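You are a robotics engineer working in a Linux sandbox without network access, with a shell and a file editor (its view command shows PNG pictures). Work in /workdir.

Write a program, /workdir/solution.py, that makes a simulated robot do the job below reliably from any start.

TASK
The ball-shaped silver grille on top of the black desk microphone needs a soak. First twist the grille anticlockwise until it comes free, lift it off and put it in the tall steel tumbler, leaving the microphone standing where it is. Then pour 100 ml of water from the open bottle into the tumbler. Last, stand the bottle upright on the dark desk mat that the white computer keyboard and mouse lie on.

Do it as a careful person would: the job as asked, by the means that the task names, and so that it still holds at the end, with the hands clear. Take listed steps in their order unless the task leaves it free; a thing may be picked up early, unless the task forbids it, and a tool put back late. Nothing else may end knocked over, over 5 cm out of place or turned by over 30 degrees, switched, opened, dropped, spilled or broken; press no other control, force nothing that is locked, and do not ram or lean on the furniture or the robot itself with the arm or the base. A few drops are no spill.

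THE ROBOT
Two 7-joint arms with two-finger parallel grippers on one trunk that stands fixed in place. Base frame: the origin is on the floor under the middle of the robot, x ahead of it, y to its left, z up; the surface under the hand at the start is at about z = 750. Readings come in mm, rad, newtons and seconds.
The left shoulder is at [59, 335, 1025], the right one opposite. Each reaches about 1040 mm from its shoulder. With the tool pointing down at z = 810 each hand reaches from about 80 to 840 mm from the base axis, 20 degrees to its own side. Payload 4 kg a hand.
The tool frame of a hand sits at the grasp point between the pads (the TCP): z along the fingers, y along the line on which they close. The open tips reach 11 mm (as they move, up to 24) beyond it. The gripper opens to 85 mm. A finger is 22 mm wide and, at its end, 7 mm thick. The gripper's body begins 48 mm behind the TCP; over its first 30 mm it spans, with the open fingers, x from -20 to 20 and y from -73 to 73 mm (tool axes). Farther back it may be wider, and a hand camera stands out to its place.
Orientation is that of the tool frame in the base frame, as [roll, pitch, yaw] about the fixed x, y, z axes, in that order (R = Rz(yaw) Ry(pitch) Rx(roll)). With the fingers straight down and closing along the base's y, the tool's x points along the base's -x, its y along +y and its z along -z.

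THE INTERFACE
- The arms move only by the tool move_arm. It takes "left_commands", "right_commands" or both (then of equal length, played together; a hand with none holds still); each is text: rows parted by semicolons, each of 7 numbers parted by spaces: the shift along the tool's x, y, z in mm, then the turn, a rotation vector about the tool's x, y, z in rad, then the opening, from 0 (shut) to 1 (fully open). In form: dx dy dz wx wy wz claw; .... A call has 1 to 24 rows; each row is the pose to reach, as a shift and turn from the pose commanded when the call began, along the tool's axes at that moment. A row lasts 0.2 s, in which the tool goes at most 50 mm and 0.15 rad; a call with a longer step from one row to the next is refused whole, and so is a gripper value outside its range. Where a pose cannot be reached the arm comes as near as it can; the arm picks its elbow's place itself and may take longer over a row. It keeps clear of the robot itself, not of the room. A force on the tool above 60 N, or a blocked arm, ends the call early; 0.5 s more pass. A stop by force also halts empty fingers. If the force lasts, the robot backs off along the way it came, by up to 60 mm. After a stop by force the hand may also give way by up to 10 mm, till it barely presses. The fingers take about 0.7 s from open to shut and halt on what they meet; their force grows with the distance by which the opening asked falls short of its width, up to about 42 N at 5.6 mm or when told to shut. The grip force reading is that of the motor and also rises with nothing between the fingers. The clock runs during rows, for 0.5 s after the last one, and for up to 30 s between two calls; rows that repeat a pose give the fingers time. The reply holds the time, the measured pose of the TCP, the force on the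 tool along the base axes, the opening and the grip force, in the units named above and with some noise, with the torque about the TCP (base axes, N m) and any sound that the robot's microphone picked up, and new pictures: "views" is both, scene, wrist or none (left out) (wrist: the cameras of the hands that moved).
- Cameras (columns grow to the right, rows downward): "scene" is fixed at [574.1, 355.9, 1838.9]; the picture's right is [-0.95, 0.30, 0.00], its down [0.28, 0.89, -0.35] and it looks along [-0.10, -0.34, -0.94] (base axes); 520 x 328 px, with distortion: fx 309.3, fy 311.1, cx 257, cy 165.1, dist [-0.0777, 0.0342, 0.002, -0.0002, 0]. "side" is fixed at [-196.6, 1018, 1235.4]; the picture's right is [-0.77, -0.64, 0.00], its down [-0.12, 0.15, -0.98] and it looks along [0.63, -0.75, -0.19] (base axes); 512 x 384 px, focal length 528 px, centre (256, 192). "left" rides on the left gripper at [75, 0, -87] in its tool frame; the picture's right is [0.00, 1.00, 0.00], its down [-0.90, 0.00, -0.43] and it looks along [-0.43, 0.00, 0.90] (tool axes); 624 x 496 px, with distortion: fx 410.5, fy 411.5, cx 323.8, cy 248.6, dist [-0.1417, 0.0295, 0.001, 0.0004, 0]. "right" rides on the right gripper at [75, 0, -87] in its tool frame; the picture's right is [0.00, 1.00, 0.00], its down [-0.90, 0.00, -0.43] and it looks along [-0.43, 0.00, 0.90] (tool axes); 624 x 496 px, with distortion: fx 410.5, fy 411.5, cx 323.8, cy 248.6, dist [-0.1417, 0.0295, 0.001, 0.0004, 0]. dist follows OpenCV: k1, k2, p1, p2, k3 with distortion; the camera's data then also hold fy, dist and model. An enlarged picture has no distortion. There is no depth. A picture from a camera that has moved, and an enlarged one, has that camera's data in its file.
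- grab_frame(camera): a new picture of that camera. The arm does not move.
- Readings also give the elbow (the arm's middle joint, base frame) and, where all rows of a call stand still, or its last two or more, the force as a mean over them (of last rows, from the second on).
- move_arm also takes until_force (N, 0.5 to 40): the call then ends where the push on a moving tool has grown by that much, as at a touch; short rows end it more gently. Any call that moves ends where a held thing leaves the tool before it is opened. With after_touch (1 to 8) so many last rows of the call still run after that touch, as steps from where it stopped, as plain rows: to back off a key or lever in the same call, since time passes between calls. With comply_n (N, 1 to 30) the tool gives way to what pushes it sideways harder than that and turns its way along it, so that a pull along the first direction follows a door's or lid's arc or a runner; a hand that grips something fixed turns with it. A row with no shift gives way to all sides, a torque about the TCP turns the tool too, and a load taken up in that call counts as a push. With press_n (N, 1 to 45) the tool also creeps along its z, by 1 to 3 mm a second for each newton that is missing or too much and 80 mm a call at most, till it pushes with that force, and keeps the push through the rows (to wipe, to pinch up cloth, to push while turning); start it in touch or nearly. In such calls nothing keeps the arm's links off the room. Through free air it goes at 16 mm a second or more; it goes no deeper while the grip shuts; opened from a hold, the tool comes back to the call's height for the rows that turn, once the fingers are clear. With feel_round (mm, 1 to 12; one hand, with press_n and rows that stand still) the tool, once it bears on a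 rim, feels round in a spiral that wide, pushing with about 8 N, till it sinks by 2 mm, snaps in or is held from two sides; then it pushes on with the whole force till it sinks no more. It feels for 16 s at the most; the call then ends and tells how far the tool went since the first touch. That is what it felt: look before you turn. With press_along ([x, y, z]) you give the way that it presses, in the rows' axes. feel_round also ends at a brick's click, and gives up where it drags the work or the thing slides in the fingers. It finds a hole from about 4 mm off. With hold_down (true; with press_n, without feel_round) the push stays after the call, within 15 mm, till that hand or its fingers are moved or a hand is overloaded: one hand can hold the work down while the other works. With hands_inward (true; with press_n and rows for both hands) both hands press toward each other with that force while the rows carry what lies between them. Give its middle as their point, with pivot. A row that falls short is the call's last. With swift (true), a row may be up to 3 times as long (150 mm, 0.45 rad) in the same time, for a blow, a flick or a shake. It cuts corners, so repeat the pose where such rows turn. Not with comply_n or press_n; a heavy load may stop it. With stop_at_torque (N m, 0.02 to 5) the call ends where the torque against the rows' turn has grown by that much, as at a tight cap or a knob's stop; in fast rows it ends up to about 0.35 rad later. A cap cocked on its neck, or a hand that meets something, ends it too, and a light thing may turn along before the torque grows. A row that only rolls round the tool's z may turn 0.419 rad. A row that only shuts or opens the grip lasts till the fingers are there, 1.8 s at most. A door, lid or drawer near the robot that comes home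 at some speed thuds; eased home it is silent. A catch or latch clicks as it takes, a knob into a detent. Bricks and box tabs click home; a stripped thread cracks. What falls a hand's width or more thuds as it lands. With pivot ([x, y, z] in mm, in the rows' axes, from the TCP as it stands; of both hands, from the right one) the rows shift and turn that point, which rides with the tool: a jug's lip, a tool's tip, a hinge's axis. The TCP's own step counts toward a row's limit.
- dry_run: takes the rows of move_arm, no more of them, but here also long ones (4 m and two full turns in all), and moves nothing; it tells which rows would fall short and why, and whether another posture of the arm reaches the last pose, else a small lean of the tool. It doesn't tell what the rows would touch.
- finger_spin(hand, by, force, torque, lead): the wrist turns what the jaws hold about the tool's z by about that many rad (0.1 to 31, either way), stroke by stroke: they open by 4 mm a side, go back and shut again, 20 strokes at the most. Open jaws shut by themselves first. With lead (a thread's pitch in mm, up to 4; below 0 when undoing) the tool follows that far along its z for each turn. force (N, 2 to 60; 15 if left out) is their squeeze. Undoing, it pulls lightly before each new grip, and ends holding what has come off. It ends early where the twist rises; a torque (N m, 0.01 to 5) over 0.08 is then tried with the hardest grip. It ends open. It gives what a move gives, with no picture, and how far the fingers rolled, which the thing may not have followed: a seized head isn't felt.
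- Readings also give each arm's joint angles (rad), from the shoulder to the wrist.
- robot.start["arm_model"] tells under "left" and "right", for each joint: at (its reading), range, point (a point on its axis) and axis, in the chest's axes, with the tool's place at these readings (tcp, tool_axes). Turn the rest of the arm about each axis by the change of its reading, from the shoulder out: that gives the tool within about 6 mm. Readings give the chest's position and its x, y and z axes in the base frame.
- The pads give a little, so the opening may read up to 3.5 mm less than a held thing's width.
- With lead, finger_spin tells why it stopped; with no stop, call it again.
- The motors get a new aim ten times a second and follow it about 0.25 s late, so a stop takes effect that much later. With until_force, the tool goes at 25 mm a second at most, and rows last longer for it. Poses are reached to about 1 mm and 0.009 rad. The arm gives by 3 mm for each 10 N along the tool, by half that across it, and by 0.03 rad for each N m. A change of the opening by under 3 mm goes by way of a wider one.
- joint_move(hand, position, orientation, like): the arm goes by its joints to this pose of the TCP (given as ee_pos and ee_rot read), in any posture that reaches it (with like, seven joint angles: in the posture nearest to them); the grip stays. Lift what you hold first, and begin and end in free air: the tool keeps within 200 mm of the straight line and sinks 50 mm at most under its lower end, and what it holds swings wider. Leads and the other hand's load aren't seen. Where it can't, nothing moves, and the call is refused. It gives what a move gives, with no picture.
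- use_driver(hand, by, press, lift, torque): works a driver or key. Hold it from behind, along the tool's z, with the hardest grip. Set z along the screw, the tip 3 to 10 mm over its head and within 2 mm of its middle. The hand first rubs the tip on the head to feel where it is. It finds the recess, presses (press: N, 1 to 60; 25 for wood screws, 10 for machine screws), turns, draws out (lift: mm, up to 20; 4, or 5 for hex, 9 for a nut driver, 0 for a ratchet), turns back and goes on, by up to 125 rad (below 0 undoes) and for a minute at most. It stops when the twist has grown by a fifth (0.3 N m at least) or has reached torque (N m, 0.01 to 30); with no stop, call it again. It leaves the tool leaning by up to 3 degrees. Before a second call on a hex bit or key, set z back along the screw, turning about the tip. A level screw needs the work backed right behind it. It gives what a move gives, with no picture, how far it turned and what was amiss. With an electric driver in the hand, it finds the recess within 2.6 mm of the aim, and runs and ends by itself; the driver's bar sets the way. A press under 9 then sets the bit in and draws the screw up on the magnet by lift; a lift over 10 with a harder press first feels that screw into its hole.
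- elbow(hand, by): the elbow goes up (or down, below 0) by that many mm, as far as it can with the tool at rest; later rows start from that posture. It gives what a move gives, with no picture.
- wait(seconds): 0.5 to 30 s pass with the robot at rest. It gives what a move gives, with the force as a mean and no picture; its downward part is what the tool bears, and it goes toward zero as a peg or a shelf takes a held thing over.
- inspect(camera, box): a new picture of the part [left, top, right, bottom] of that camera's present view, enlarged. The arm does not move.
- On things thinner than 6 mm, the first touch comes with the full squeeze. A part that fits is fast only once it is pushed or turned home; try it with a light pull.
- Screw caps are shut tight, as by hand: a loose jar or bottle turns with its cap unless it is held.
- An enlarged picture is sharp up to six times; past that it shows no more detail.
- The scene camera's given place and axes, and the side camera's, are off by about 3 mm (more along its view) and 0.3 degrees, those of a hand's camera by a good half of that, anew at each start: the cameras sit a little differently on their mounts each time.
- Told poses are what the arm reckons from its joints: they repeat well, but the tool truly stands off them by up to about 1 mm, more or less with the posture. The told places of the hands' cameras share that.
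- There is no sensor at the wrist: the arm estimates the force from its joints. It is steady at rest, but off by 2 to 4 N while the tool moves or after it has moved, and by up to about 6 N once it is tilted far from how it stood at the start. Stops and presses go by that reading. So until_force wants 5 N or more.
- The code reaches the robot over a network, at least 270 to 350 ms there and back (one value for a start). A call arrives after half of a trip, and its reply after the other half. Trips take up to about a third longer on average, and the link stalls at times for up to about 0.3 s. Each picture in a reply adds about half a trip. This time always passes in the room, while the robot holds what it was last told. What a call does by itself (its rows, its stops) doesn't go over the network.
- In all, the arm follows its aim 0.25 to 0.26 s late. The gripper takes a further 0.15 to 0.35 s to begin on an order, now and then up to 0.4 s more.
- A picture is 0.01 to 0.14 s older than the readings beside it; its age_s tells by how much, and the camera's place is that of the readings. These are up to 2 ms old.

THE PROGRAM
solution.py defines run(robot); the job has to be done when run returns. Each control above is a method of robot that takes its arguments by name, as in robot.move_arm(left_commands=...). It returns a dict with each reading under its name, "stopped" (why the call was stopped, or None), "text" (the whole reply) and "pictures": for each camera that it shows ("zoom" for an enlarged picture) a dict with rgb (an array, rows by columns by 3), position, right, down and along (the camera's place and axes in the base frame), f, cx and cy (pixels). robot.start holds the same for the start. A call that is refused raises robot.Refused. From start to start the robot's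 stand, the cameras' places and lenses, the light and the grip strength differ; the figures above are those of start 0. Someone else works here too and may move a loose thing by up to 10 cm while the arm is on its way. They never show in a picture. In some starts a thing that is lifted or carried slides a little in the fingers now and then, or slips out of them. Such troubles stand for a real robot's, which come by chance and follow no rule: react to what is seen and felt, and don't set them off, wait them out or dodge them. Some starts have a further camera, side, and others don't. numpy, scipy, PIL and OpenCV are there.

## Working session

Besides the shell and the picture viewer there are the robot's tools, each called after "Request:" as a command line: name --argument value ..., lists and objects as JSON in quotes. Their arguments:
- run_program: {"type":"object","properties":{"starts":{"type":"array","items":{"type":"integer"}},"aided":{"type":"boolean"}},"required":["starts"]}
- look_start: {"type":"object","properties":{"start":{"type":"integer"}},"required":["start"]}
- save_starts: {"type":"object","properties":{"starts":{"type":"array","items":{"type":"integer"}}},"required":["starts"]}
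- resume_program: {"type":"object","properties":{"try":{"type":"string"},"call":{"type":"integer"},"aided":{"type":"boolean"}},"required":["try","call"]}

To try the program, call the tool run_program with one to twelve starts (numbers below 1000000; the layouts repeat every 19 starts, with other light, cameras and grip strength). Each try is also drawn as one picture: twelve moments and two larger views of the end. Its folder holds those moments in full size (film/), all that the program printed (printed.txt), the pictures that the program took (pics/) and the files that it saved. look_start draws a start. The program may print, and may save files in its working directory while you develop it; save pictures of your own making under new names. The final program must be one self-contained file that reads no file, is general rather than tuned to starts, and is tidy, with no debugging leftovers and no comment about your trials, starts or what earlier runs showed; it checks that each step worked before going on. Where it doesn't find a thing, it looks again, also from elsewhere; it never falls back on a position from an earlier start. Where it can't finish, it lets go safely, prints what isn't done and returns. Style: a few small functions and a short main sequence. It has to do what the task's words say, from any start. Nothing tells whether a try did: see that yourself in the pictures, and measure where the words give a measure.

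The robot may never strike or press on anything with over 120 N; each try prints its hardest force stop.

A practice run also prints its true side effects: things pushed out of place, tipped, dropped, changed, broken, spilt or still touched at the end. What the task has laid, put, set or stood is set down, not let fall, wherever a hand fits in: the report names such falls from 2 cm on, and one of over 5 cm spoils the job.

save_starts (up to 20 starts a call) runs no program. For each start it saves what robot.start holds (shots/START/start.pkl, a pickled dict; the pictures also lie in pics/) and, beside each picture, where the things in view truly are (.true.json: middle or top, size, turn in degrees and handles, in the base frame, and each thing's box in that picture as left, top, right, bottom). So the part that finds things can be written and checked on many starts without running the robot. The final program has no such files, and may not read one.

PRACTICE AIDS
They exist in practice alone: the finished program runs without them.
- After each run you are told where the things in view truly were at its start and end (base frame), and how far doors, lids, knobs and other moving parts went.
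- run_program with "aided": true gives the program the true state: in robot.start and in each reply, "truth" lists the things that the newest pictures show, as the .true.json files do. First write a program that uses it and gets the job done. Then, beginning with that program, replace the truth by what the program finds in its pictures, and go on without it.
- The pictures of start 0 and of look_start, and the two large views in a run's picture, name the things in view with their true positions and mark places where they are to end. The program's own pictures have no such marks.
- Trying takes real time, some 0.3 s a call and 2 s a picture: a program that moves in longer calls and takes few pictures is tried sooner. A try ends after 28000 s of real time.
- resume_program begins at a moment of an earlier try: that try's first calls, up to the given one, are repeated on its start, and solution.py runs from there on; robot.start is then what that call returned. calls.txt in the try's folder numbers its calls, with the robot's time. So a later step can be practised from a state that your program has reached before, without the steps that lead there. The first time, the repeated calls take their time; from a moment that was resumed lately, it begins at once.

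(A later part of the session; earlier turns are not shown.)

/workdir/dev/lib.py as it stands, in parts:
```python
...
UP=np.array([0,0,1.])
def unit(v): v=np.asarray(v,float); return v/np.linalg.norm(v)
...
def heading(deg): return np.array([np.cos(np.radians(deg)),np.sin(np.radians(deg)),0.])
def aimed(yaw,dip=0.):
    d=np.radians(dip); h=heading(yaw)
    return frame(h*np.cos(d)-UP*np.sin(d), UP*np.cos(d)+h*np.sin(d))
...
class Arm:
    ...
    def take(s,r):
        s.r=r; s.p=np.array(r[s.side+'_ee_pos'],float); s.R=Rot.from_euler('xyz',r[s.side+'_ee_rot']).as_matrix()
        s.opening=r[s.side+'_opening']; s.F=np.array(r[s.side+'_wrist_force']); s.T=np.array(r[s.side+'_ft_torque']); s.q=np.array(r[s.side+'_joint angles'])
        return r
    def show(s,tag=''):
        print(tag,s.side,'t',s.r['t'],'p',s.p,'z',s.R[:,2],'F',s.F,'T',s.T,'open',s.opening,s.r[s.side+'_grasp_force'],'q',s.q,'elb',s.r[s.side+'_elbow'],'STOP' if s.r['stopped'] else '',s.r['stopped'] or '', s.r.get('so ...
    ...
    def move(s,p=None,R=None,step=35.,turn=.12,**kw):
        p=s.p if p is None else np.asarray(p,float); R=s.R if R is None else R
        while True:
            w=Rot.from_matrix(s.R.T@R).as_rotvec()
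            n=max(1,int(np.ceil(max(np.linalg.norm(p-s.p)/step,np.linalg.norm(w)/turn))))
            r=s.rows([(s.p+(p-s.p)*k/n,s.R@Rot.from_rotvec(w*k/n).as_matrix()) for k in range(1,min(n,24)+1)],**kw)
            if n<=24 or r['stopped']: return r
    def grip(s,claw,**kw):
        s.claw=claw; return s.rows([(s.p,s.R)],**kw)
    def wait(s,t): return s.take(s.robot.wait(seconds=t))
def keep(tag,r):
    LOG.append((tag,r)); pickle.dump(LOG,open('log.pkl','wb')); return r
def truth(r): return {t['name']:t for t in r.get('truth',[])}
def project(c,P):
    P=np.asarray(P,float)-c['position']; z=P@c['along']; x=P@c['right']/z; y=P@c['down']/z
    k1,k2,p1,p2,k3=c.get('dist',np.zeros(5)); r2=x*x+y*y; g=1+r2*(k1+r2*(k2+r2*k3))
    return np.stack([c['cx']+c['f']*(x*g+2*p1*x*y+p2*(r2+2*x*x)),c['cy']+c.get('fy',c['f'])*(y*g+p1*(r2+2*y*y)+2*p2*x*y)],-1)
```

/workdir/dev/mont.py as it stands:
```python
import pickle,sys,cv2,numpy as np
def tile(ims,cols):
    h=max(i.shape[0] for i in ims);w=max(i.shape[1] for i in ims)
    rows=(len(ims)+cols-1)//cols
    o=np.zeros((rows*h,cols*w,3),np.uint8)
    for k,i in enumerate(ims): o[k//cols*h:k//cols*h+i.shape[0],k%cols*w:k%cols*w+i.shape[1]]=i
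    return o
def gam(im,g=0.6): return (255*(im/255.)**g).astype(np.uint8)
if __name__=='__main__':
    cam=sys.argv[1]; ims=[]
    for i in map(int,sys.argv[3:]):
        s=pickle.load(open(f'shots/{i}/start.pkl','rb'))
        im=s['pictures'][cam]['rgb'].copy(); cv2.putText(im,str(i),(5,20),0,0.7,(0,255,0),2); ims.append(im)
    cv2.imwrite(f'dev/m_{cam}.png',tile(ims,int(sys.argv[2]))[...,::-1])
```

View /workdir/dev/v.png

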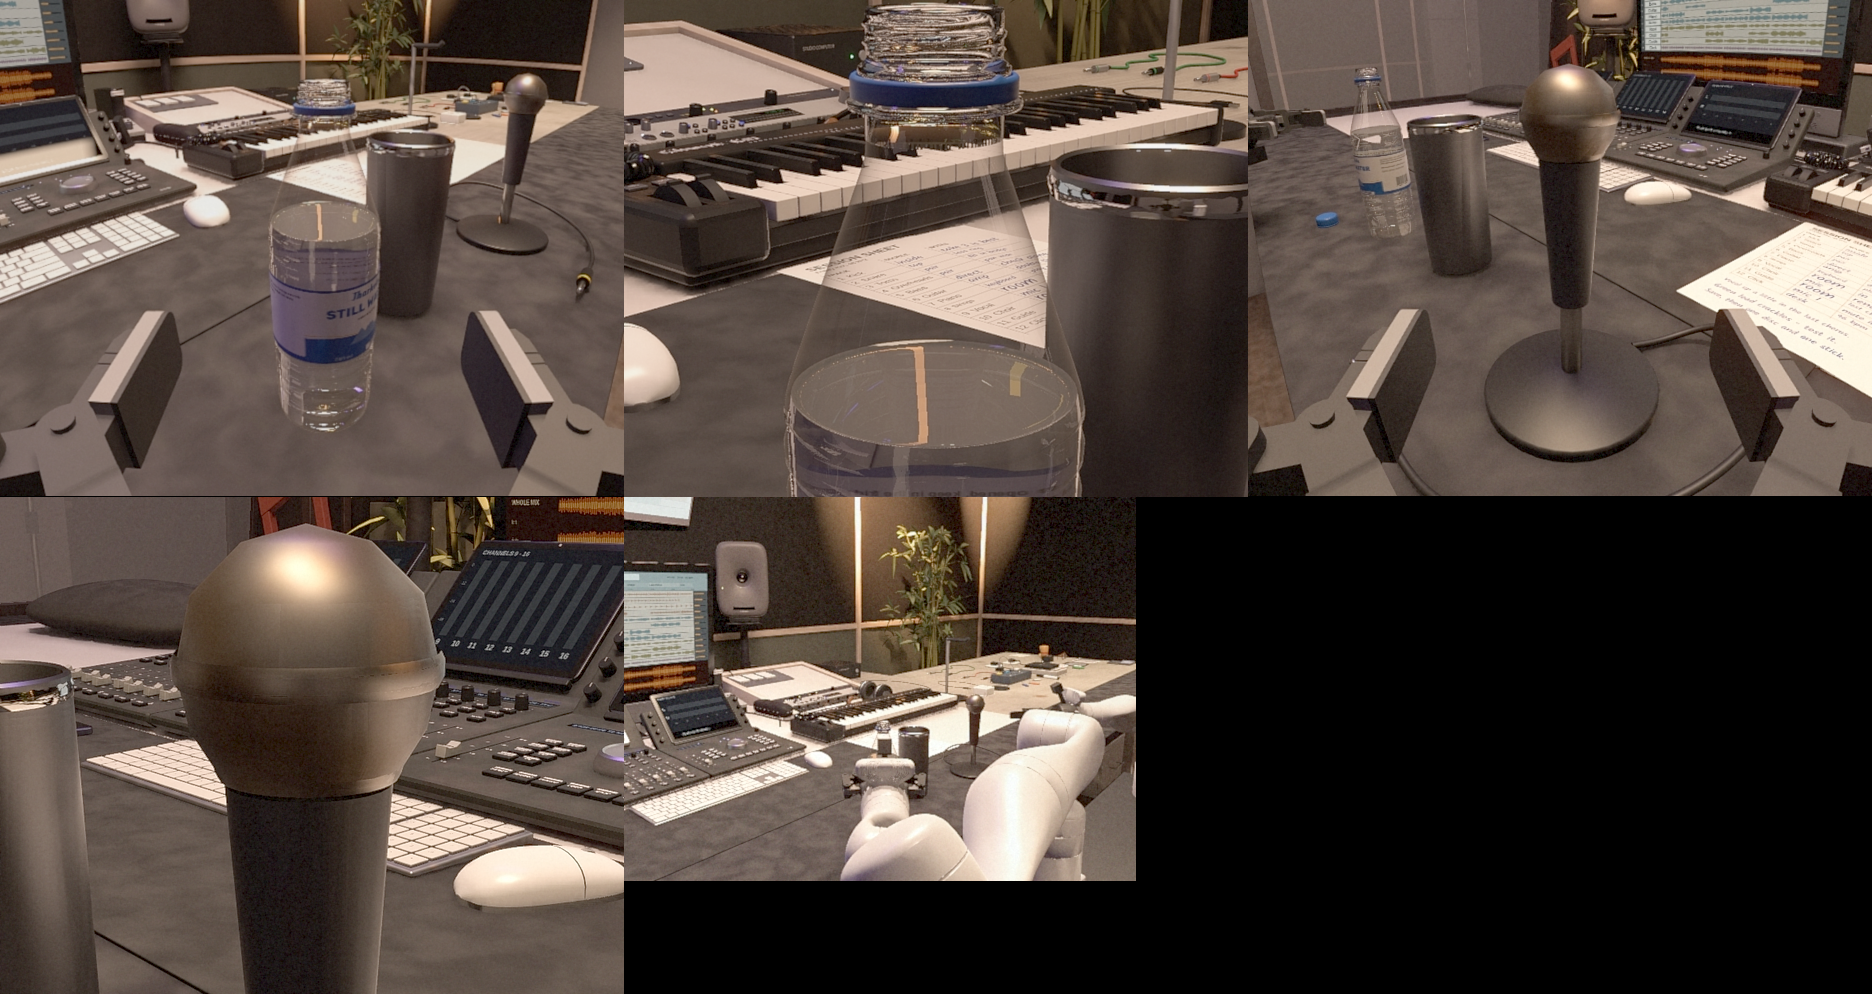

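```bash
cd /workdir; cat > dev/tools.py <<'E'
import sys,pickle,cv2,numpy as np
sys.path.insert(0,'/workdir/dev')
from lib import *
from mont import tile,gam
def profile_view(c,xy,z0,z1,rmax,s=6,g=0.5):
    """resample along the silhouette generator: column = signed radius, row = height"""
    zs=np.arange(z1,z0,-1/s); rs=np.arange(-rmax,rmax,1/s)
    d=np.r_[np.array(xy)-c['position'][:2],0]; D=np.linalg.norm(d); d/=D; e=np.cross(d,UP)
    r,z=np.meshgrid(rs,zs)
    P=np.r_[xy,0]+r[...,None]*(e*np.sqrt(1-(r/D)**2)[...,None]-d*(r/D)[...,None])+z[...,None]*UP
    uv=project(c,P).astype(np.float32)
    im=cv2.remap(gam(c['rgb'],g),uv[...,0],uv[...,1],cv2.INTER_CUBIC)
    for zz in range(int(z0)//10*10,int(z1)+1,10):
        y=int((z1-zz)*s); cv2.putText(im,str(zz-750),(0,y+4),0,.4,(0,255,0))
        for rr in range(-60,61,10): cv2.circle(im,(int((rr+rmax)*s),y),1,(0,255,0),-1)
    return im
def load(run): return pickle.load(open(f'/workdir/runs/{run}/log.pkl','rb'))
def save(ims,cols=3,name='v'): cv2.imwrite(f'/workdir/dev/{name}.png',tile(ims,cols)[...,::-1])
E
python3 - <<'E'
import sys; sys.path.insert(0,'dev')
from tools import *
L={t:list(r['pictures'].values())[0] for t,r in load('002_start0')}
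ims=[profile_view(L['bot'],(470,200),740,970,45,5),profile_view(L['botz'],(470,200),740,970,45,5),profile_view(L['mic'],(470,-180),740,970,70,5),profile_view(L['mic'],(500,50),740,970,45,5)]
cv2.imwrite('dev/v.png',np.hstack(ims)[...,::-1])
E
```

```text
(no output)
```

View /workdir/dev/v.png

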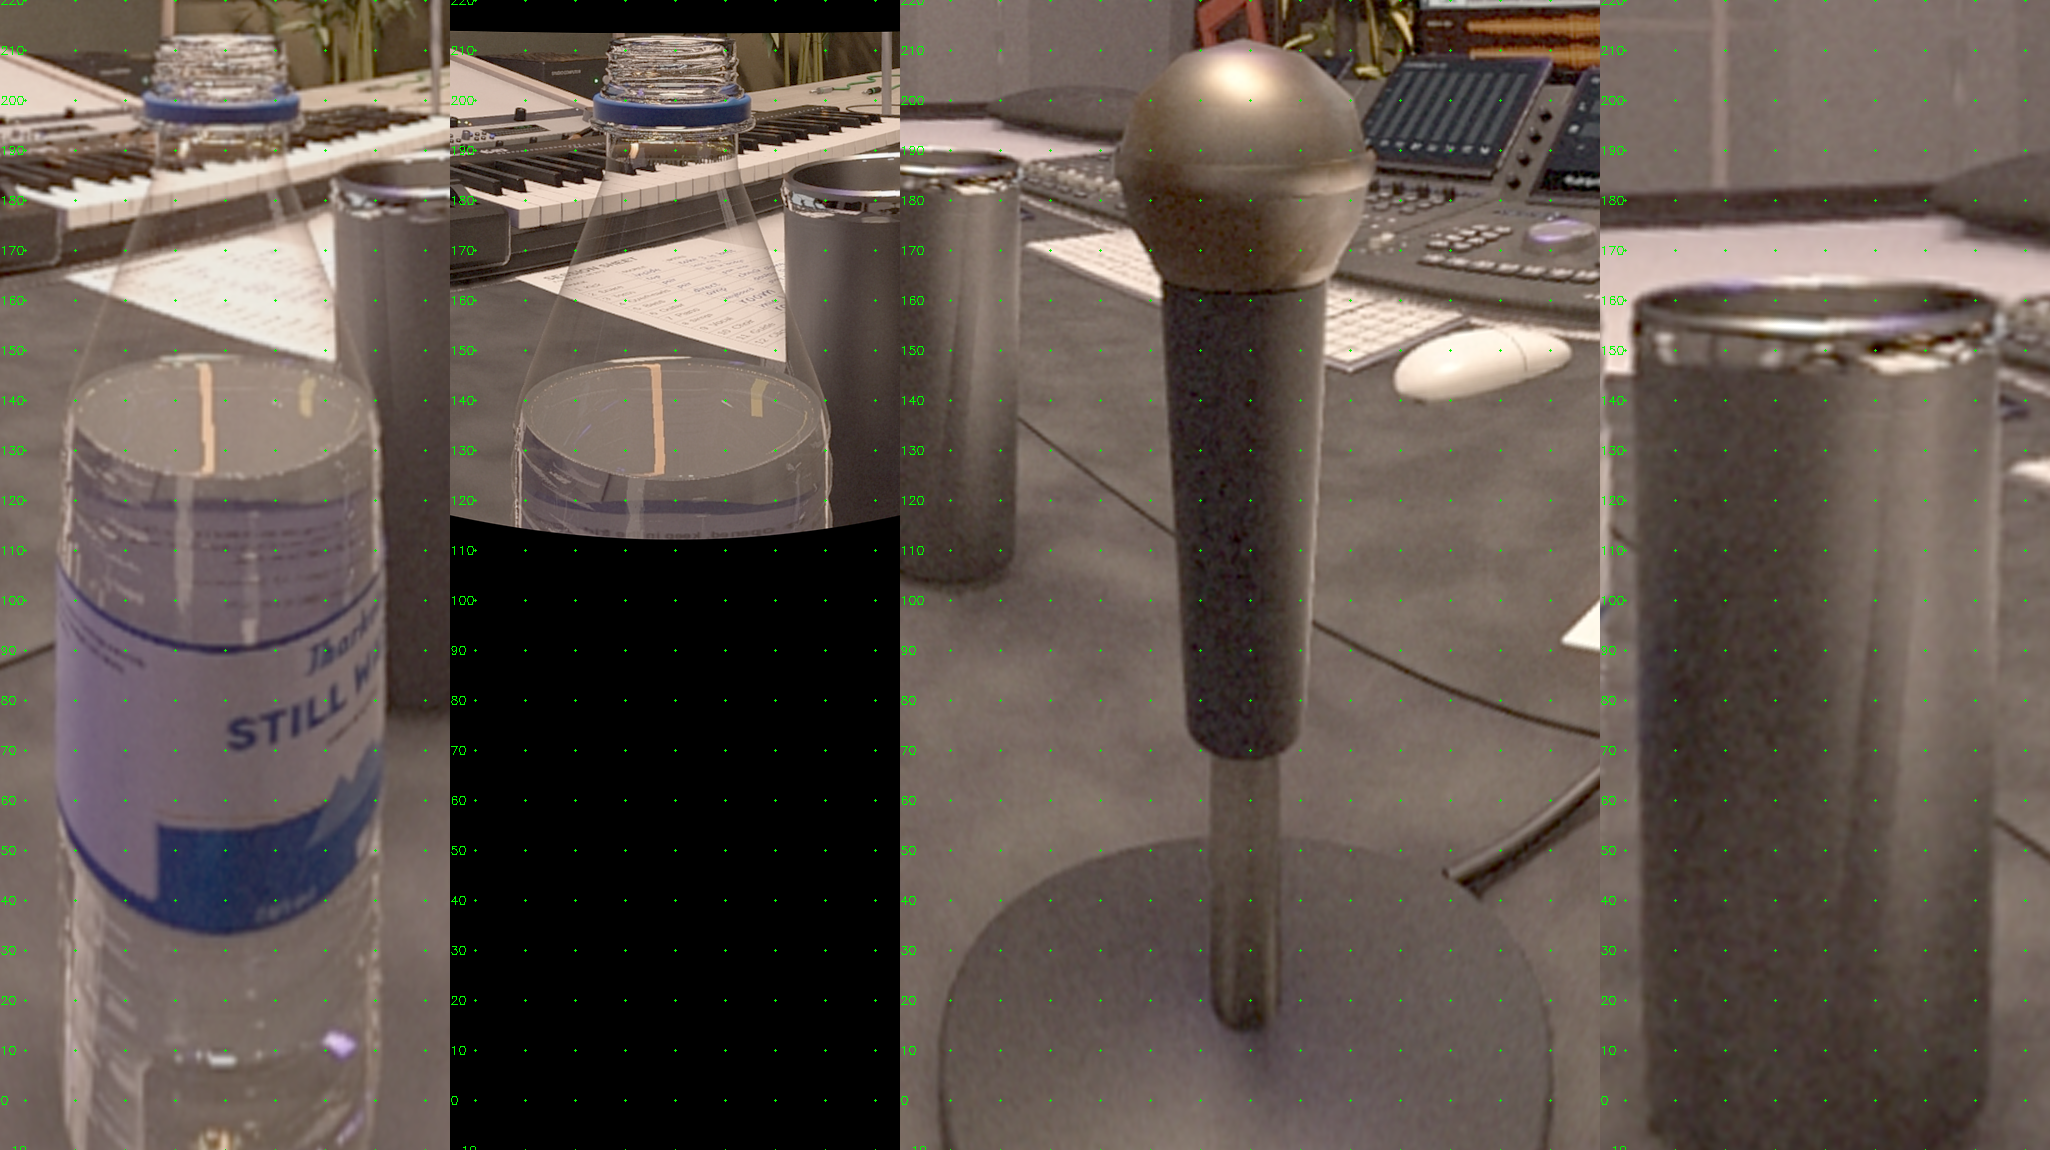

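```bash
cd /workdir; cat > dev/e2.py <<'E'
def extra(r):
    print('   >>',' | '.join(l for l in r['text'].split('\n') if not l.startswith(('left_','right_','chest','t:'))))
def run(robot):
    L,R=Arm(robot,'left'),Arm(robot,'right')
    T=truth(robot.start)
    mic=np.array(T['desk microphone']['centre']); bot=np.array(T['water bottle']['centre']); tum=np.array(T['steel tumbler']['centre'])
    mic[2]=bot[2]=tum[2]=750
    D=aimed(180,90)
    R.move(tum+[75,0,330],D); R.show()
    keep('tumtop',robot.grab_frame(camera='right'))
    R.move(mic+[0,0,350],D); R.show()
    R.move(None,aimed(-90,90)); R.move(mic+[0,0,350],aimed(-20,90)); R.show()
    H=aimed(-55,0)
    L.move([380,150,1150],aimed(-90,90)); L.show()
    L.move(mic-H[:,2]*170+UP*300,H); L.show()
    L.move(mic-H[:,2]*120+UP*100,H); L.show()
    keep('pre',robot.grab_frame(camera='left'))
    L.move(mic+UP*100,H,step=20); L.move(mic+UP*100,H); L.show()
    extra(L.grip(0)); L.show('held')
    D=aimed(-20,90)
    R.claw=.85
    R.move(mic+UP*260,D); keep('above',robot.grab_frame(camera='right'))
    R.move(mic+UP*193,D,step=15); R.move(mic+UP*193,D); R.show()
    keep('side',robot.grab_frame(camera='side'))
    for k in range(8):
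        r=R.take(robot.finger_spin(hand='right',by=-3.,force=25,torque=1.,lead=-1.)); R.show('spin'); L.take(r); L.show('   '); extra(r)
        g=robot.grab_frame(camera='side'); print(truth(g).get('microphone grille'),truth(g).get('desk microphone'))
        if r['right_grasp_force']>3: break
    keep('side',g); keep('r',robot.grab_frame(camera='right'))
E
cat dev/lib.py dev/e2.py > solution.py
```

```text
(no output)
```

Request:
run_program --starts '[4]' --aided true

```text
start 4: the program ran to its end; ended at 35 s after 20 calls; force stops 0; side effects: microphone is still touched; picture: runs/003_start4/film.png
truly, at the start (base frame, mm): desk microphone middle [520.0, -280.0, 840.0], turned -90.0 degrees; water bottle middle [520.0, 100.0, 856.0], turned -90.0 degrees; steel tumbler middle [550.0, -50.0, 830.0], turned -90.0 degrees; desk mat middle [816.0, 205.0, 751.0], turned -91.0 degrees; microphone grille middle [520.0, -280.0, 939.0], turned -90.0 degrees; microphone plug middle [400.0, -200.0, 759.0], turned 0.0 degrees; lid middle [450.0, 200.0, 756.0], turned -90.0 degrees; microphone lead middle [523.0, -341.0, 768.0]
truly, at the end (base frame, mm): desk microphone middle [522.0, -279.0, 840.0], turned -90.0 degrees; water bottle middle [520.0, 100.0, 856.0], turned -90.0 degrees; steel tumbler middle [550.0, -50.0, 830.0], turned -90.0 degrees; desk mat middle [816.0, 205.0, 751.0], turned -91.0 degrees; microphone grille middle [522.0, -279.0, 939.0], turned -90.0 degrees; microphone lead middle [524.0, -340.0, 768.0]; microphone plug middle [400.0, -200.0, 759.0], turned 0.0 degrees; session sheet middle [824.0, -362.0, 753.0], its own corners [[680.0, -251.0, 753.0], [671.0, -460.0, 750.0], [968.0, -474.0, 750.0],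 [977.0, -264.0, 753.0]], 100% lying open; computer mouse middle [887.0, -60.0, 767.0], turned -112.0 degrees
truly, parts that move: number pad comma key slides from 0 (shut) to 2 (open) mm: -0 at the start, -0 to -0 on the way, -0 at the end; number pad point key slides from 0 (shut) to 2 (open) mm: -0 at the start, -0 to -0 on the way, -0 at the end; number pad ok key slides from 0 (shut) to 2 (open) mm: -0 at the start, -0 to -0 on the way, -0 at the end; number pad zero key slides from 0 (shut) to 2 (open) mm: -0 at the start, -0 to -0 on the way, -0 at the end; number pad three key slides from 0 (shut) to 2 (open) mm: -0 at the start, -0 to -0 on the way, -0 at the end; number pad two key slides from 0 (shut) to 2 (open) mm: -0 at the start, -0 to -0 on the way, -0 at the end; arrow right key slides from 0 (shut) to 2 (open) mm: -0 at the start, -0 to -0 on the way, -0 at the end; number pad equals key slides from 0 (shut) to 2 (open) mm: -0 at the start, -0 to -0 on the way, -0 at the end
.1] z [ 0.005  0.002 -1.   ] F [ 0.1 -0.7  0.3] T [0.23 0.09 0.02] open 85.2 0.0 q [-0.464  0.538 -1.045  1.215  0.461  1.625  2.658] elb [245.1, -432.0, 1388.9]   
 right t 9.3 p [ 518.7 -279.3 1098.4] z [ 0.004 -0.001 -1.   ] F [-0.5 -0.5  0. ] T [-0.09 -0.16 -0.1 ] open 85.2 0.1 q [-0.49   1.    -1.934  1.227  1.096  2.049  3.06 ] elb [363.0, -508.1, 1256.9]   
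 left t 12.9 p [ 379.9  149.9 1149.5] z [ 0.002  0.    -1.   ] F [0.9 0.6 0.4] T [-0.07  0.23 -0.02] open 85.2 0.1 q [ 0.337  0.133 -0.208  1.386  0.03   1.623  1.026] elb [113.0, 317.3, 1442.1]   
 left t 17.9 p [ 422.1 -140.1 1049.9] z [ 0.573 -0.82  -0.002] F [4.9 0.6 0.6] T [ 0.08  0.41 -0.73] open 85.2 0.0 q [ 0.955  0.635  0.122  2.398 -3.037  1.464  3.056] elb [209.2, 129.0, 1363.0]   
 left t 20.0 p [ 450.1 -175.8  873. ] z [ 0.559 -0.829  0.   ] F [2.3 0.  1.4] T [ 0.15  0.38 -0.37] open 85.2 0.2 q [ 0.944  1.192  0.113  2.147 -3.067  1.777  3.051] elb [293.9, 16.1, 1180.0]   
 left t 24.1 p [ 521.4 -278.6  849.9] z [ 0.553 -0.833 -0.006] F [2.8 1.9 2.4] T [ 0.31  0.56 -0.6 ] open 85.2 0.0 q [ 0.923  1.241  0.066  1.719 -3.056  1.388  3.06 ] elb [305.1, 16.1, 1161.0]   
   >> left joints allow a turn about the tool's z of: [0.0, -6.283]
held left t 26.0 p [ 520.1 -279.6  850.2] z [ 0.551 -0.835 -0.007] F [0.4 2.  0.4] T [ 0.1   0.46 -0.75] open 27.1 43.0 q [ 0.925  1.239  0.065  1.721 -3.056  1.388  3.06 ] elb [304.1, 16.0, 1161.0]   
 right t 30.2 p [ 516.  -277.9 1093.2] z [ 0.015  0.002 -1.   ] F [ 0.4 -0.8 -0.2] T [ 0.09  0.04 -0.1 ] open 72.5 0.0 q [-0.496  1.019 -1.962  1.264  1.112  2.049  3.06 ] elb [366.0, -511.9, 1250.1]   
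spin right t 34.0 p [ 515.7 -277.6 1093.3] z [ 0.015  0.002 -1.   ] F [-0.4 -0.6 -0.1] T [-0.04 -0.08  0.  ] open 0.0 34.0 q [-0.496  1.018 -1.962  1.264  1.11   2.049  3.065] elb [366.1, -511.0, 1251.0] STOP the jaws are shut, and hold nothing 
    left t 34.0 p [ 520.5 -279.3  850.2] z [ 0.552 -0.834 -0.005] F [-0.3  0.2  1.7] T [ 0.15  0.48 -0.53] open 27.1 42.8 q [ 0.923  1.239  0.065  1.719 -3.056  1.388  3.06 ] elb [304.1, 16.0, 1161.0] STOP the jaws are shut, and hold nothing 
   >> fingers rolled: 0.0 | strokes: 0 | stopped: the jaws are shut, and hold nothing
{'name': 'microphone grille', 'centre': [522.0, -279.0, 939.0], 'size': [51.0, 51.0, 45.0], 'yaw': -90.0, 'tilt': 0, 'foot_top_z': [916.0, 961.0]} {'name': 'desk microphone', 'centre': [522.0, -279.0, 840.0], 'size': [124.0, 124.0, 180.0], 'yaw': -90.0, 'tilt': 0, 'foot_top_z': [750.0, 930.0]}
```

```bash
cd /workdir; cat > dev/kin.py <<'E'
from scipy.optimize import least_squares
def chain(m,q,chest=np.array([0,0,1024.9])):
    R,t,pts=np.eye(3),chest.copy(),[]
    for a,p,d in zip(m['axis'],m['point'],np.asarray(q)-m['at']):
        pts.append(R@p+t); Q=R@cv2.Rodrigues(unit(a)*d)[0]; t=pts[-1]-Q@p; R=Q
    return R@m['tcp']+t, R@np.array(m['tool_axes']).T, np.array(pts)
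def ik(m,p,R,q0):
    lo,hi=np.array(m['range']).T
    def res(q):
        P,Q,pts=chain(m,q)
        return np.r_[(P-p),300*cv2.Rodrigues(R.T@Q)[0].ravel(),(1500-pts[3,2])*.003, 8*np.maximum(0,.45-np.minimum(q-lo,hi-q))]
    o=least_squares(res,np.clip(q0,lo+.01,hi-.01),bounds=(lo,hi),max_nfev=300)
    return o.x,np.linalg.norm(o.fun[:6]),np.minimum(o.x-lo,hi-o.x).min(),chain(m,o.x)[2][3]
E
cat > dev/k1.py <<'E'
import sys; sys.path.insert(0,'dev')
from tools import *
exec(open('dev/kin.py').read())
np.set_printoptions(precision=2)
M=pickle.load(open('shots/4/start.pkl','rb'))['arm_model']
def t(tag,side,p,R,q0):
    q,e,mg,el=ik(M[side],np.array(p,float),R,q0); print(tag,side,np.round(p),q,'err %.1f margin %.2f'%(e,mg),el.round()); return q
if __name__=='__main__':
  print(chain(M['left'],[ 0.923,1.239,0.065,1.719,-3.056,1.388,3.06 ])[:2])
  for i in range(20):
    s=pickle.load(open(f'shots/{i}/start.pkl','rb')); print(s['left_joint angles'],s['right_joint angles'])
  for mic in ([470,-180],[520,-280],[520,-380],[620,-280],[370,-180],[470,-80]):
    t('spin','right',[*mic,943],aimed(0,90),[0,.5,0,1.5,0,1.2,0])
    for yaw in (-40,-55):
      for dip in (0,20):
        H=aimed(yaw,dip)
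        t(f'hold {yaw} {dip} camtop','left',[*mic,850],H,[.9,1.2,0,1.7,0,-1.3,0])
E
python3 dev/k1.py
```

```text
(array([ 521.16, -279.37,  851.45]), array([[ 0.01, -0.83,  0.55],
       [-0.  , -0.55, -0.83],
       [ 1.  ,  0.  , -0.  ]]))
[-0.166, 0.075, -0.449, 1.443, 0.035, 1.63, 2.862] [0.6, 0.141, -0.031, 1.299, 0.005, 1.702, 2.51]
[0.258, 0.38, -0.459, 1.185, 0.166, 1.611, 2.461] [0.562, 0.066, 0.005, 1.311, 0.0, 1.765, 2.585]
[0.04, 0.305, -0.607, 1.239, 0.173, 1.648, 2.529] [0.007, 0.281, -0.592, 1.34, 0.154, 1.567, 2.56]
[0.171, 0.222, -0.309, 1.377, 0.066, 1.552, 2.667] [0.588, 0.079, 0.014, 1.37, -0.002, 1.693, 2.567]
[0.218, 0.319, -0.405, 1.262, 0.124, 1.583, 2.539] [-0.513, 0.293, -1.147, 1.447, 0.269, 1.569, 2.524]
[0.026, 0.311, -0.625, 1.307, 0.18, 1.58, 2.517] [-0.663, 0.286, -1.269, 1.489, 0.274, 1.566, 2.548]
[0.511, -0.017, 0.042, 1.272, 0.0, 1.887, 2.674] [0.225, 0.094, -0.4, 1.41, 0.037, 1.644, 2.524]
[0.192, 0.339, -0.468, 1.246, 0.15, 1.592, 2.506] [-0.499, 0.22, -1.026, 1.379, 0.185, 1.644, 2.635]
[0.546, 0.131, -0.08, 1.271, 0.012, 1.742, 2.515] [-0.058, 0.283, -0.668, 1.349, 0.175, 1.567, 2.55]
[0.014, 0.112, -0.312, 1.332, 0.031, 1.707, 2.822] [0.574, 0.126, -0.044, 1.286, 0.005, 1.73, 2.522]
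[0.03, 0.304, -0.609, 1.312, 0.173, 1.576, 2.527] [0.187, 0.075, -0.412, 1.403, 0.03, 1.669, 2.548]
[0.145, 0.305, -0.475, 1.29, 0.136, 1.578, 2.543] [0.593, 0.126, -0.021, 1.3, 0.002, 1.717, 2.527]
[0.646, 0.213, -0.045, 1.134, 0.01, 1.796, 2.457] [1.92, -0.201, 1.161, 1.344, 0.192, 1.873, 2.433]
[0.56, 0.063, 0.003, 1.316, 0.0, 1.763, 2.587] [-0.408, 0.279, -1.025, 1.429, 0.237, 1.564, 2.541]
[-0.01, 0.236, -0.539, 1.384, 0.12, 1.555, 2.623] [0.517, 0.009, 0.009, 1.354, 0.0, 1.778, 2.634]
[0.075, 0.216, -0.412, 1.393, 0.086, 1.55, 2.662] [-0.068, 0.264, -0.648, 1.368, 0.157, 1.562, 2.578]
[0.531, 0.03, 0.01, 1.311, 0.0, 1.803, 2.621] [-0.227, 0.213, -0.749, 1.288, 0.147, 1.695, 2.648]
[0.211, 0.311, -0.4, 1.274, 0.119, 1.581, 2.55] [0.508, 0.002, 0.005, 1.395, 0.0, 1.745, 2.637]
[0.08, 0.314, -0.564, 1.292, 0.168, 1.581, 2.52] [0.531, 0.134, -0.099, 1.285, 0.014, 1.726, 2.512]
[-0.253, 0.237, -0.801, 1.421, 0.171, 1.553, 2.606] [0.632, 0.155, -0.007, 1.26, 0.002, 1.726, 2.503]
spin right [ 470 -180  943] [ 0.24  0.41 -0.16  1.69  0.07  1.04 -0.42] err 0.0 margin 0.84 [ 224. -296. 1411.]
hold -40 0 camtop left [ 470 -180  850] [ 1.25  1.25  0.24  2.04 -0.46 -1.6  -0.27] err 0.0 margin 0.44 [ 192.  -48. 1154.]
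hold -40 20 camtop left [ 470 -180  850] [ 0.83  0.99 -0.29  2.08 -0.38 -1.22  0.27] err 0.0 margin 0.45 [ 300.   75. 1258.]
hold -55 0 camtop left [ 470 -180  850] [ 0.45  1.35 -0.48  2.05  0.35 -1.62  0.52] err 0.0 margin 0.43 [ 431.  156. 1120.]
hold -55 20 camtop left [ 470 -180  850] [ 0.71  0.97 -0.17  2.11  0.1  -1.14  0.14] err 0.0 margin 0.42 [ 325.  109. 1265.]
spin right [ 520 -280  943] [ 0.08  0.46 -0.04  1.61  0.02  1.07 -0.12] err 0.0 margin 0.92 [ 246. -321. 1402.]
hold -40 0 camtop left [ 520 -280  850] [ 1.03  1.25 -0.06  1.67 -0.36 -1.39  0.13] err 0.0 margin 0.66 [ 270.  -10. 1156.]
hold -40 20 camtop left [ 520 -280  850] [ 0.91  1.04 -0.23  1.7  -0.48 -0.92  0.39] err 0.0 margin 0.83 [ 287.   46. 1237.]
hold -55 0 camtop left [ 520 -280  850] [ 0.91  1.25  0.02  1.72  0.05 -1.39 -0.03] err 0.0 margin 0.65 [ 308.   17. 1159.]
hold -55 20 camtop left [ 520 -280  850] [ 0.88  1.01 -0.03  1.75  0.07 -0.84 -0.  ] err 0.0 margin 0.78 [ 291.   58. 1248.]
spin right [ 520 -380  943] [-0.08  0.46  0.05  1.61 -0.02  1.07  0.13] err 0.0 margin 0.92 [ 245. -350. 1402.]
hold -40 0 camtop left [ 520 -380  850] [ 1.09  1.33 -0.12  1.32 -0.46 -1.17  0.32] err 0.0 margin 0.86 [ 254.  -30. 1124.]
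hold -40 20 camtop left [ 520 -380  850] [ 1.07  1.14 -0.15  1.34 -0.71 -0.72  0.56] err 0.0 margin 1.06 [ 250.   -2. 1201.]
hold -55 0 camtop left [ 520 -380  850] [ 0.98  1.31 -0.05  1.41 -0.04 -1.14  0.07] err 0.0 margin 0.89 [ 289.   -5. 1135.]
hold -55 20 camtop left [ 520 -380  850] [ 0.97  1.11 -0.08  1.43 -0.11 -0.62  0.14] err 0.0 margin 1.09 [ 278.   23. 1213.]
spin right [ 620 -280  943] [ 0.09  0.68  0.    1.22 -0.    1.25 -0.09] err 0.0 margin 0.79 [ 324. -312. 1352.]
hold -40 0 camtop left [ 620 -280  850] [ 0.9   1.29  0.    1.46 -0.22 -1.19  0.08] err 0.0 margin 0.85 [ 314.   15. 1141.]
hold -40 20 camtop left [ 620 -280  850] [ 0.91  1.09  0.02  1.49 -0.3  -0.67  0.15] err 0.0 margin 1.04 [ 294.   40. 1221.]
hold -55 0 camtop left [ 620 -280  850] [ 0.8   1.29  0.08  1.47  0.2  -1.21 -0.15] err 0.0 margin 0.84 [ 346.   44. 1141.]
hold -55 20 camtop left [ 620 -280  850] [ 0.8   1.09  0.08  1.49  0.33 -0.69 -0.26] err 0.0 margin 1.04 [ 324.   67. 1221.]
spin right [ 370 -180  943] [ 0.27  0.22 -0.21  1.98  0.06  0.95 -0.51] err 0.0 margin 0.56 [ 150. -310. 1435.]
hold -40 0 camtop left [ 370 -180  850] [ 1.55  1.28  0.26  2.15 -0.75 -1.6  -0.37] err 0.0 margin 0.38 [  73.  -73. 1145.]
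hold -40 20 camtop left [ 370 -180  850] [ 1.02  1.01 -0.38  2.21 -0.6  -1.42  0.25] err 0.0 margin 0.32 [ 249.   31. 1252.]
hold -55 0 camtop left [ 370 -180  850] [ 0.29  1.79 -0.99  2.21  0.5  -1.69  1.26] err 0.1 margin 0.32 [457. 218. 940.]
hold -55 20 camtop left [ 370 -180  850] [ 0.71  1.05 -0.5   2.29 -0.16 -1.4   0.43] err 0.0 margin 0.24 [ 341.   98. 1235.]
spin right [470 -80 943] [ 0.38  0.51 -0.25  1.54  0.14  1.11 -0.66] err 0.0 margin 0.93 [ 252. -259. 1392.]
hold -40 0 camtop left [470 -80 850] [ 1.53  1.55  0.76  2.29 -0.55 -1.62 -0.97] err 0.1 margin 0.24 [  84.  -90. 1031.]
hold -40 20 camtop left [470 -80 850] [ 0.45  1.08 -0.55  2.34 -0.19 -1.49  0.47] err 0.1 margin 0.19 [ 396.  174. 1225.]
hold -55 0 camtop left [470 -80 850] [ 0.1   1.46 -0.57  2.24  0.64 -1.6   0.76] err 0.0 margin 0.29 [ 476.  294. 1075.]
hold -55 20 camtop left [470 -80 850] [ 0.21  1.07 -0.53  2.32  0.25 -1.23  0.52] err 0.1 margin 0.21 [ 420.  258. 1230.]
```

```bash
cd /workdir; cat > dev/k2.py <<'E'
from k1 import *
def head(p,reach=450,hand=305):
    d=np.array(p[:2])-[60,330]; D=np.linalg.norm(d)
    return np.degrees(np.arctan2(d[1],d[0])-np.arccos(np.clip((D*D+hand*hand-reach*reach)/(2*D*hand),-1,1)))
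for b in ([470,200],[520,100],[370,200],[470,300],[620,100],[680,200],[730,150]):
    for dip in (0,15):
        q=t(f'grasp {head(b):.0f} {dip}','left',[*b,860],aimed(head(b),dip),[-.3,.9,0,1.9,1.3,-1.3,-.8])
for tu in ([500,50],[550,-50],[400,50],[650,-50],[550,-150]):
  for sg in (1,-1):
    h=head(tu); q=[-.3,.9,0,1.9,1.3,-1.3,-.8]
    for a in (30,80):
        Q=Rot.from_rotvec(heading(h)*np.radians(a)*sg).as_matrix()
        q=t(f'pour {tu} {h:.0f} {a*sg}','left',np.array([*tu,930+(80-a)*1.5])-Q@(UP*105),Q@aimed(h,0),q)
E
cd dev; sed -i "s#sys.path.insert(0,'dev')#import os; os.chdir('/workdir'); sys.path.insert(0,'dev')#" k1.py; python3 k2.py; cd ..
python3 - <<'E'
s=open('dev/lib.py').read()
s=s.replace("    def wait(s,t)","""    def swing(s,p,R,like):
        return s.take(s.robot.joint_move(hand=s.side,position=[float(v) for v in p],orientation=Rot.from_matrix(R).as_euler('xyz').tolist(),like=list(like)))
    def wait(s,t)""")
s+='''
import warnings; warnings.filterwarnings('ignore')
def extra(r):
    print('   >>',' | '.join(l for l in r['text'].split('\\n') if not l.startswith(('left_','right_','chest','t:'))))
QD=[0,.5,0,1.6,0,1.1,0]; QH=[.8,1.2,0,1.8,0,-1.3,0]; QB=[-.3,.9,0,1.9,1.3,-1.3,-.8]
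'''
open('dev/lib.py','w').write(s)
E
cat > dev/e2.py <<'E'
def run(robot):
    L,R=Arm(robot,'left'),Arm(robot,'right')
    T=truth(robot.start)
    mic=np.array(T['desk microphone']['centre']); bot=np.array(T['water bottle']['centre']); tum=np.array(T['steel tumbler']['centre'])
    mic[2]=bot[2]=tum[2]=750
    D=aimed(0,90)
    R.swing(mic+[0,0,330],D,QD); R.show()
    H=aimed(-50,0)
    L.swing(mic-H[:,2]*100+UP*300,H,QH); L.show()
    L.move(mic-H[:,2]*100+UP*100,H); L.show()
    keep('pre',robot.grab_frame(camera='left'))
    L.move(mic+UP*100,H,step=20); L.move(mic+UP*100,H); L.show()
    extra(L.grip(0)); L.show('held')
    R.claw=.85
    R.move(mic+UP*260,D); keep('above',robot.grab_frame(camera='right'))
    R.move(mic+UP*193,D,step=15); R.move(mic+UP*193,D); R.show()
    keep('side',robot.grab_frame(camera='side'))
    for k in range(8):
        r=R.take(robot.finger_spin(hand='right',by=-3.,force=25,torque=1.,lead=-1.)); R.show('spin'); L.take(r); L.show('   '); extra(r)
        g=robot.grab_frame(camera='side'); print(truth(g).get('microphone grille'),truth(g).get('desk microphone'))
        if r['right_grasp_force']>3: break
    keep('side',g); keep('r',robot.grab_frame(camera='right'))
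E
cat dev/lib.py dev/e2.py > solution.py
```

```text
grasp -91 0 left [470 200 860] [-0.46  1.22 -0.07  1.74  2.02 -1.59 -0.19] err 0.0 margin 0.45 [ 413.  509. 1168.]
grasp -91 15 left [470 200 860] [-0.24  1.04  0.23  1.84  1.93 -1.59 -0.19] err 0.0 margin 0.45 [ 412.  420. 1238.]
grasp -87 0 left [520 100 860] [-0.18  1.22 -0.    1.74  1.69 -1.59 -0.18] err 0.0 margin 0.45 [ 448.  406. 1169.]
grasp -87 15 left [520 100 860] [-0.08  1.03  0.11  1.83  1.7  -1.43 -0.28] err 0.0 margin 0.61 [ 419.  365. 1241.]
grasp -112 0 left [370 200 860] [-0.46  1.23 -0.16  1.73  2.37 -1.6  -0.23] err 0.0 margin 0.45 [ 412.  513. 1165.]
grasp -112 15 left [370 200 860] [-0.3   1.03  0.05  1.84  2.3  -1.53 -0.18] err 0.0 margin 0.52 [ 402.  442. 1242.]
grasp -80 0 left [470 300 860] [-0.71  1.23 -0.08  1.74  2.09 -1.59 -0.2 ] err 0.0 margin 0.45 [ 356.  593. 1168.]
grasp -80 15 left [470 300 860] [-0.6   1.03  0.06  1.83  2.06 -1.48 -0.23] err 0.0 margin 0.56 [ 355.  537. 1242.]
grasp -68 0 left [620 100 860] [-0.13  1.22  0.    1.75  1.32 -1.53 -0.17] err 0.0 margin 0.51 [ 451.  386. 1170.]
grasp -68 15 left [620 100 860] [-0.12  1.03 -0.01  1.82  1.39 -1.23 -0.3 ] err 0.0 margin 0.71 [ 418.  378. 1241.]
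grasp -53 0 left [680 200 860] [-0.24  1.22  0.03  1.75  1.18 -1.53 -0.17] err 0.0 margin 0.51 [ 442.  431. 1170.]
grasp -53 15 left [680 200 860] [-0.19  1.03  0.08  1.82  1.23 -1.26 -0.31] err 0.0 margin 0.71 [ 414.  403. 1241.]
grasp -44 0 left [730 150 860] [-0.12  1.22 -0.06  1.75  0.87 -1.42 -0.09] err 0.0 margin 0.63 [ 452.  384. 1169.]
grasp -44 15 left [730 150 860] [-0.01  1.03  0.07  1.81  0.89 -1.16 -0.28] err 0.0 margin 0.72 [ 421.  340. 1240.]
pour [500, 50] -92 30 left [552.  48. 914.] [-0.07  1.13 -0.02  1.61  1.66 -1.59  0.12] err 0.0 margin 0.45 [ 440.  361. 1204.]
pour [500, 50] -92 80 left [603.  47. 912.] [-0.06  1.19 -0.03  1.4   1.66 -1.59  0.85] err 0.0 margin 0.45 [ 450.  361. 1181.]
pour [500, 50] -92 -30 left [448.  52. 914.] [-0.14  1.07 -0.08  1.98  1.71 -1.51 -0.63] err 0.0 margin 0.53 [ 425.  387. 1226.]
pour [500, 50] -92 -80 left [397.  53. 912.] [-0.19  1.08 -0.13  2.13  1.73 -1.45 -1.34] err 0.0 margin 0.40 [ 424.  406. 1223.]
pour [550, -50] -81 30 left [602. -42. 914.] [ 0.1   1.13 -0.05  1.62  1.33 -1.43  0.16] err 0.0 margin 0.61 [ 439.  297. 1205.]
pour [550, -50] -81 80 left [652. -34. 912.] [ 0.2   1.19  0.16  1.43  1.24 -1.55  0.85] err 0.0 margin 0.49 [ 444.  258. 1182.]
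pour [550, -50] -81 -30 left [498. -58. 914.] [ 0.13  1.08 -0.11  1.97  1.25 -1.45 -0.58] err 0.0 margin 0.56 [ 428.  288. 1225.]
pour [550, -50] -81 -80 left [448. -66. 912.] [ 0.19  1.08 -0.09  2.12  1.18 -1.52 -1.31] err 0.0 margin 0.41 [ 425.  267. 1224.]
pour [400, 50] -111 30 left [449.  31. 914.] [-0.08  1.14 -0.15  1.61  1.97 -1.59  0.11] err 0.0 margin 0.45 [ 441.  364. 1201.]
pour [400, 50] -111 80 left [496.  13. 912.] [-0.06  1.2  -0.2   1.42  1.97 -1.6   0.84] err 0.0 margin 0.45 [ 451.  360. 1178.]
pour [400, 50] -111 -30 left [351.  69. 914.] [-0.09  1.07 -0.03  1.96  2.02 -1.59 -0.64] err 0.0 margin 0.45 [ 427.  370. 1226.]
pour [400, 50] -111 -80 left [304.  87. 912.] [-0.16  1.08 -0.04  2.1   2.08 -1.52 -1.38] err 0.0 margin 0.43 [ 424.  396. 1225.]
pour [650, -50] -59 30 left [695. -23. 914.] [ 0.13  1.12 -0.08  1.67  0.92 -1.3   0.29] err 0.0 margin 0.74 [ 436.  287. 1209.]
pour [650, -50] -59 80 left [739.   3. 912.] [ 0.28  1.17  0.28  1.53  0.84 -1.46  0.89] err 0.0 margin 0.58 [ 435.  228. 1187.]
pour [650, -50] -59 -30 left [605. -77. 914.] [ 0.07  1.13 -0.39  1.92  0.78 -1.24 -0.36] err 0.0 margin 0.61 [ 440.  308. 1205.]
pour [650, -50] -59 -80 left [ 561. -103.  912.] [ 0.01  1.22 -0.62  2.01  0.69 -1.19 -0.95] err 0.0 margin 0.52 [ 455.  333. 1171.]
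pour [550, -150] -75 30 left [ 601. -136.  914.] [ 0.22  1.14 -0.2   1.66  1.07 -1.23  0.31] err 0.0 margin 0.81 [ 433.  252. 1203.]
pour [550, -150] -75 80 left [ 650. -123.  912.] [ 0.37  1.17  0.13  1.5   1.   -1.4   0.93] err 0.0 margin 0.64 [ 423.  196. 1190.]
pour [550, -150] -75 -30 left [ 499. -164.  914.] [ 0.2   1.14 -0.42  1.93  0.91 -1.21 -0.37] err 0.0 margin 0.60 [ 435.  260. 1202.]
pour [550, -150] -75 -80 left [ 450. -177.  912.] [ 0.11  1.25 -0.68  2.04  0.82 -1.12 -0.93] err 0.0 margin 0.49 [ 457.  293. 1160.]
```

Request:
run_program --starts '[4]' --aided true

```text
start 4: the program ran to its end; ended at 97 s after 19 calls; force stops 0; side effects: microphone is still touched; microphone/cap is still touched; picture: runs/004_start4/film.png
truly, at the start (base frame, mm): desk microphone middle [520.0, -280.0, 840.0], turned -90.0 degrees; water bottle middle [520.0, 100.0, 856.0], turned -90.0 degrees; steel tumbler middle [550.0, -50.0, 830.0], turned -90.0 degrees; desk mat middle [816.0, 205.0, 751.0], turned -91.0 degrees; microphone grille middle [520.0, -280.0, 939.0], turned -90.0 degrees; microphone plug middle [400.0, -200.0, 759.0], turned 0.0 degrees; lid middle [450.0, 200.0, 756.0], turned -90.0 degrees; microphone lead middle [523.0, -341.0, 768.0]
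truly, at the end (base frame, mm): desk microphone middle [521.0, -279.0, 840.0], turned -91.0 degrees; water bottle middle [520.0, 100.0, 856.0], turned -90.0 degrees; steel tumbler middle [550.0, -50.0, 830.0], turned -90.0 degrees; desk mat middle [816.0, 205.0, 751.0], turned -91.0 degrees; microphone grille middle [521.0, -279.0, 947.0], turned 66.0 degrees; microphone lead middle [523.0, -340.0, 768.0]; microphone plug middle [400.0, -200.0, 759.0], turned 0.0 degrees; session sheet middle [824.0, -362.0, 753.0], its own corners [[680.0, -251.0, 753.0], [671.0, -460.0, 750.0], [968.0, -474.0, 750.0], [977.0, -264.0, 753.0]], 100% lying open; computer mouse middle [887.0, -60.0, 767.0], turned -112.0 degrees
5 -0.02 -0.24] open 72.5 0.1 q [ 0.084  0.457 -0.03   1.611  0.012  1.07  -0.122] elb [245.0, -320.1, 1401.8]   
spin right t 43.2 p [ 521.4 -279.6  944.1] z [-0.001 -0.004 -1.   ] F [ 1.8 -0.5 -0.4] T [-0.09  0.29 -0.17] open 73.9 0.2 q [-0.374  0.585 -0.77   1.58   0.436  1.157  2.503] elb [270.0, -420.0, 1378.0]   
    left t 43.2 p [ 520.1 -279.4  850.4] z [ 0.643 -0.766 -0.   ] F [2.5 0.3 2.4] T [ 0.31  0.46 -0.3 ] open 26.9 43.5 q [ 0.803  1.267 -0.227  1.712  0.    -1.398  0.218] elb [342.9, 44.9, 1152.0]   
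   >> fingers rolled: -3.002 | strokes: 2
{'name': 'microphone grille', 'centre': [521.0, -279.0, 940.0], 'size': [51.0, 51.0, 45.0], 'yaw': 82.0, 'tilt': 0, 'foot_top_z': [917.0, 962.0]} {'name': 'desk microphone', 'centre': [521.0, -279.0, 840.0], 'size': [124.0, 124.0, 180.0], 'yaw': -90.0, 'tilt': 0, 'foot_top_z': [750.0, 930.0]}
spin right t 76.2 p [ 520.9 -279.5  945.6] z [-0.001 -0.011 -1.   ] F [ 0.3 -0.2  2. ] T [ 0.14  0.07 -0.17] open 73.9 0.1 q [-0.492  0.688 -1.037  1.573  0.623  1.25   2.203] elb [288.0, -462.1, 1353.9]   
    left t 76.2 p [ 520.1 -279.4  850.3] z [ 0.642 -0.767 -0.   ] F [3.3 2.4 1.4] T [-0.08  0.58 -0.96] open 26.9 43.1 q [ 0.803  1.267 -0.227  1.712  0.    -1.4    0.218] elb [342.9, 44.9, 1152.0]   
   >> fingers rolled: -3.002 | strokes: 3
{'name': 'microphone grille', 'centre': [521.0, -279.0, 941.0], 'size': [51.0, 51.0, 45.0], 'yaw': -106.0, 'tilt': 0, 'foot_top_z': [918.0, 963.0]} {'name': 'desk microphone', 'centre': [521.0, -279.0, 840.0], 'size': [124.0, 124.0, 180.0], 'yaw': -90.0, 'tilt': 0, 'foot_top_z': [750.0, 930.0]}
spin right t 95.7 p [ 520.9 -279.6  951.3] z [-0.005 -0.008 -1.   ] F [ 1.2 -0.7 -0.2] T [-0.04 -0.1  -0.32] open 50.4 43.0 q [-0.562  0.796 -1.253  1.557  0.77   1.365  2.993] elb [306.0, -496.0, 1324.0] STOP it has come off its thread and is still held 
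    left t 95.7 p [ 520.1 -279.4  850.3] z [ 0.643 -0.766  0.   ] F [3.7 0.2 2. ] T [ 0.    0.49 -0.61] open 26.9 42.8 q [ 0.803  1.267 -0.227  1.712  0.    -1.398  0.218] elb [342.9, 44.9, 1152.0] STOP it has come off its thread and is still held 
   >> fingers rolled: -3.002 | strokes: 2 | stopped: it has come off its thread and is still held
{'name': 'microphone grille', 'centre': [521.0, -279.0, 947.0], 'size': [51.0, 51.0, 45.0], 'yaw': 66.0, 'tilt': 1, 'foot_top_z': [924.0, 970.0]} {'name': 'desk microphone', 'centre': [521.0, -279.0, 840.0], 'size': [124.0, 124.0, 180.0], 'yaw': -91.0, 'tilt': 0, 'foot_top_z': [750.0, 930.0]}
```

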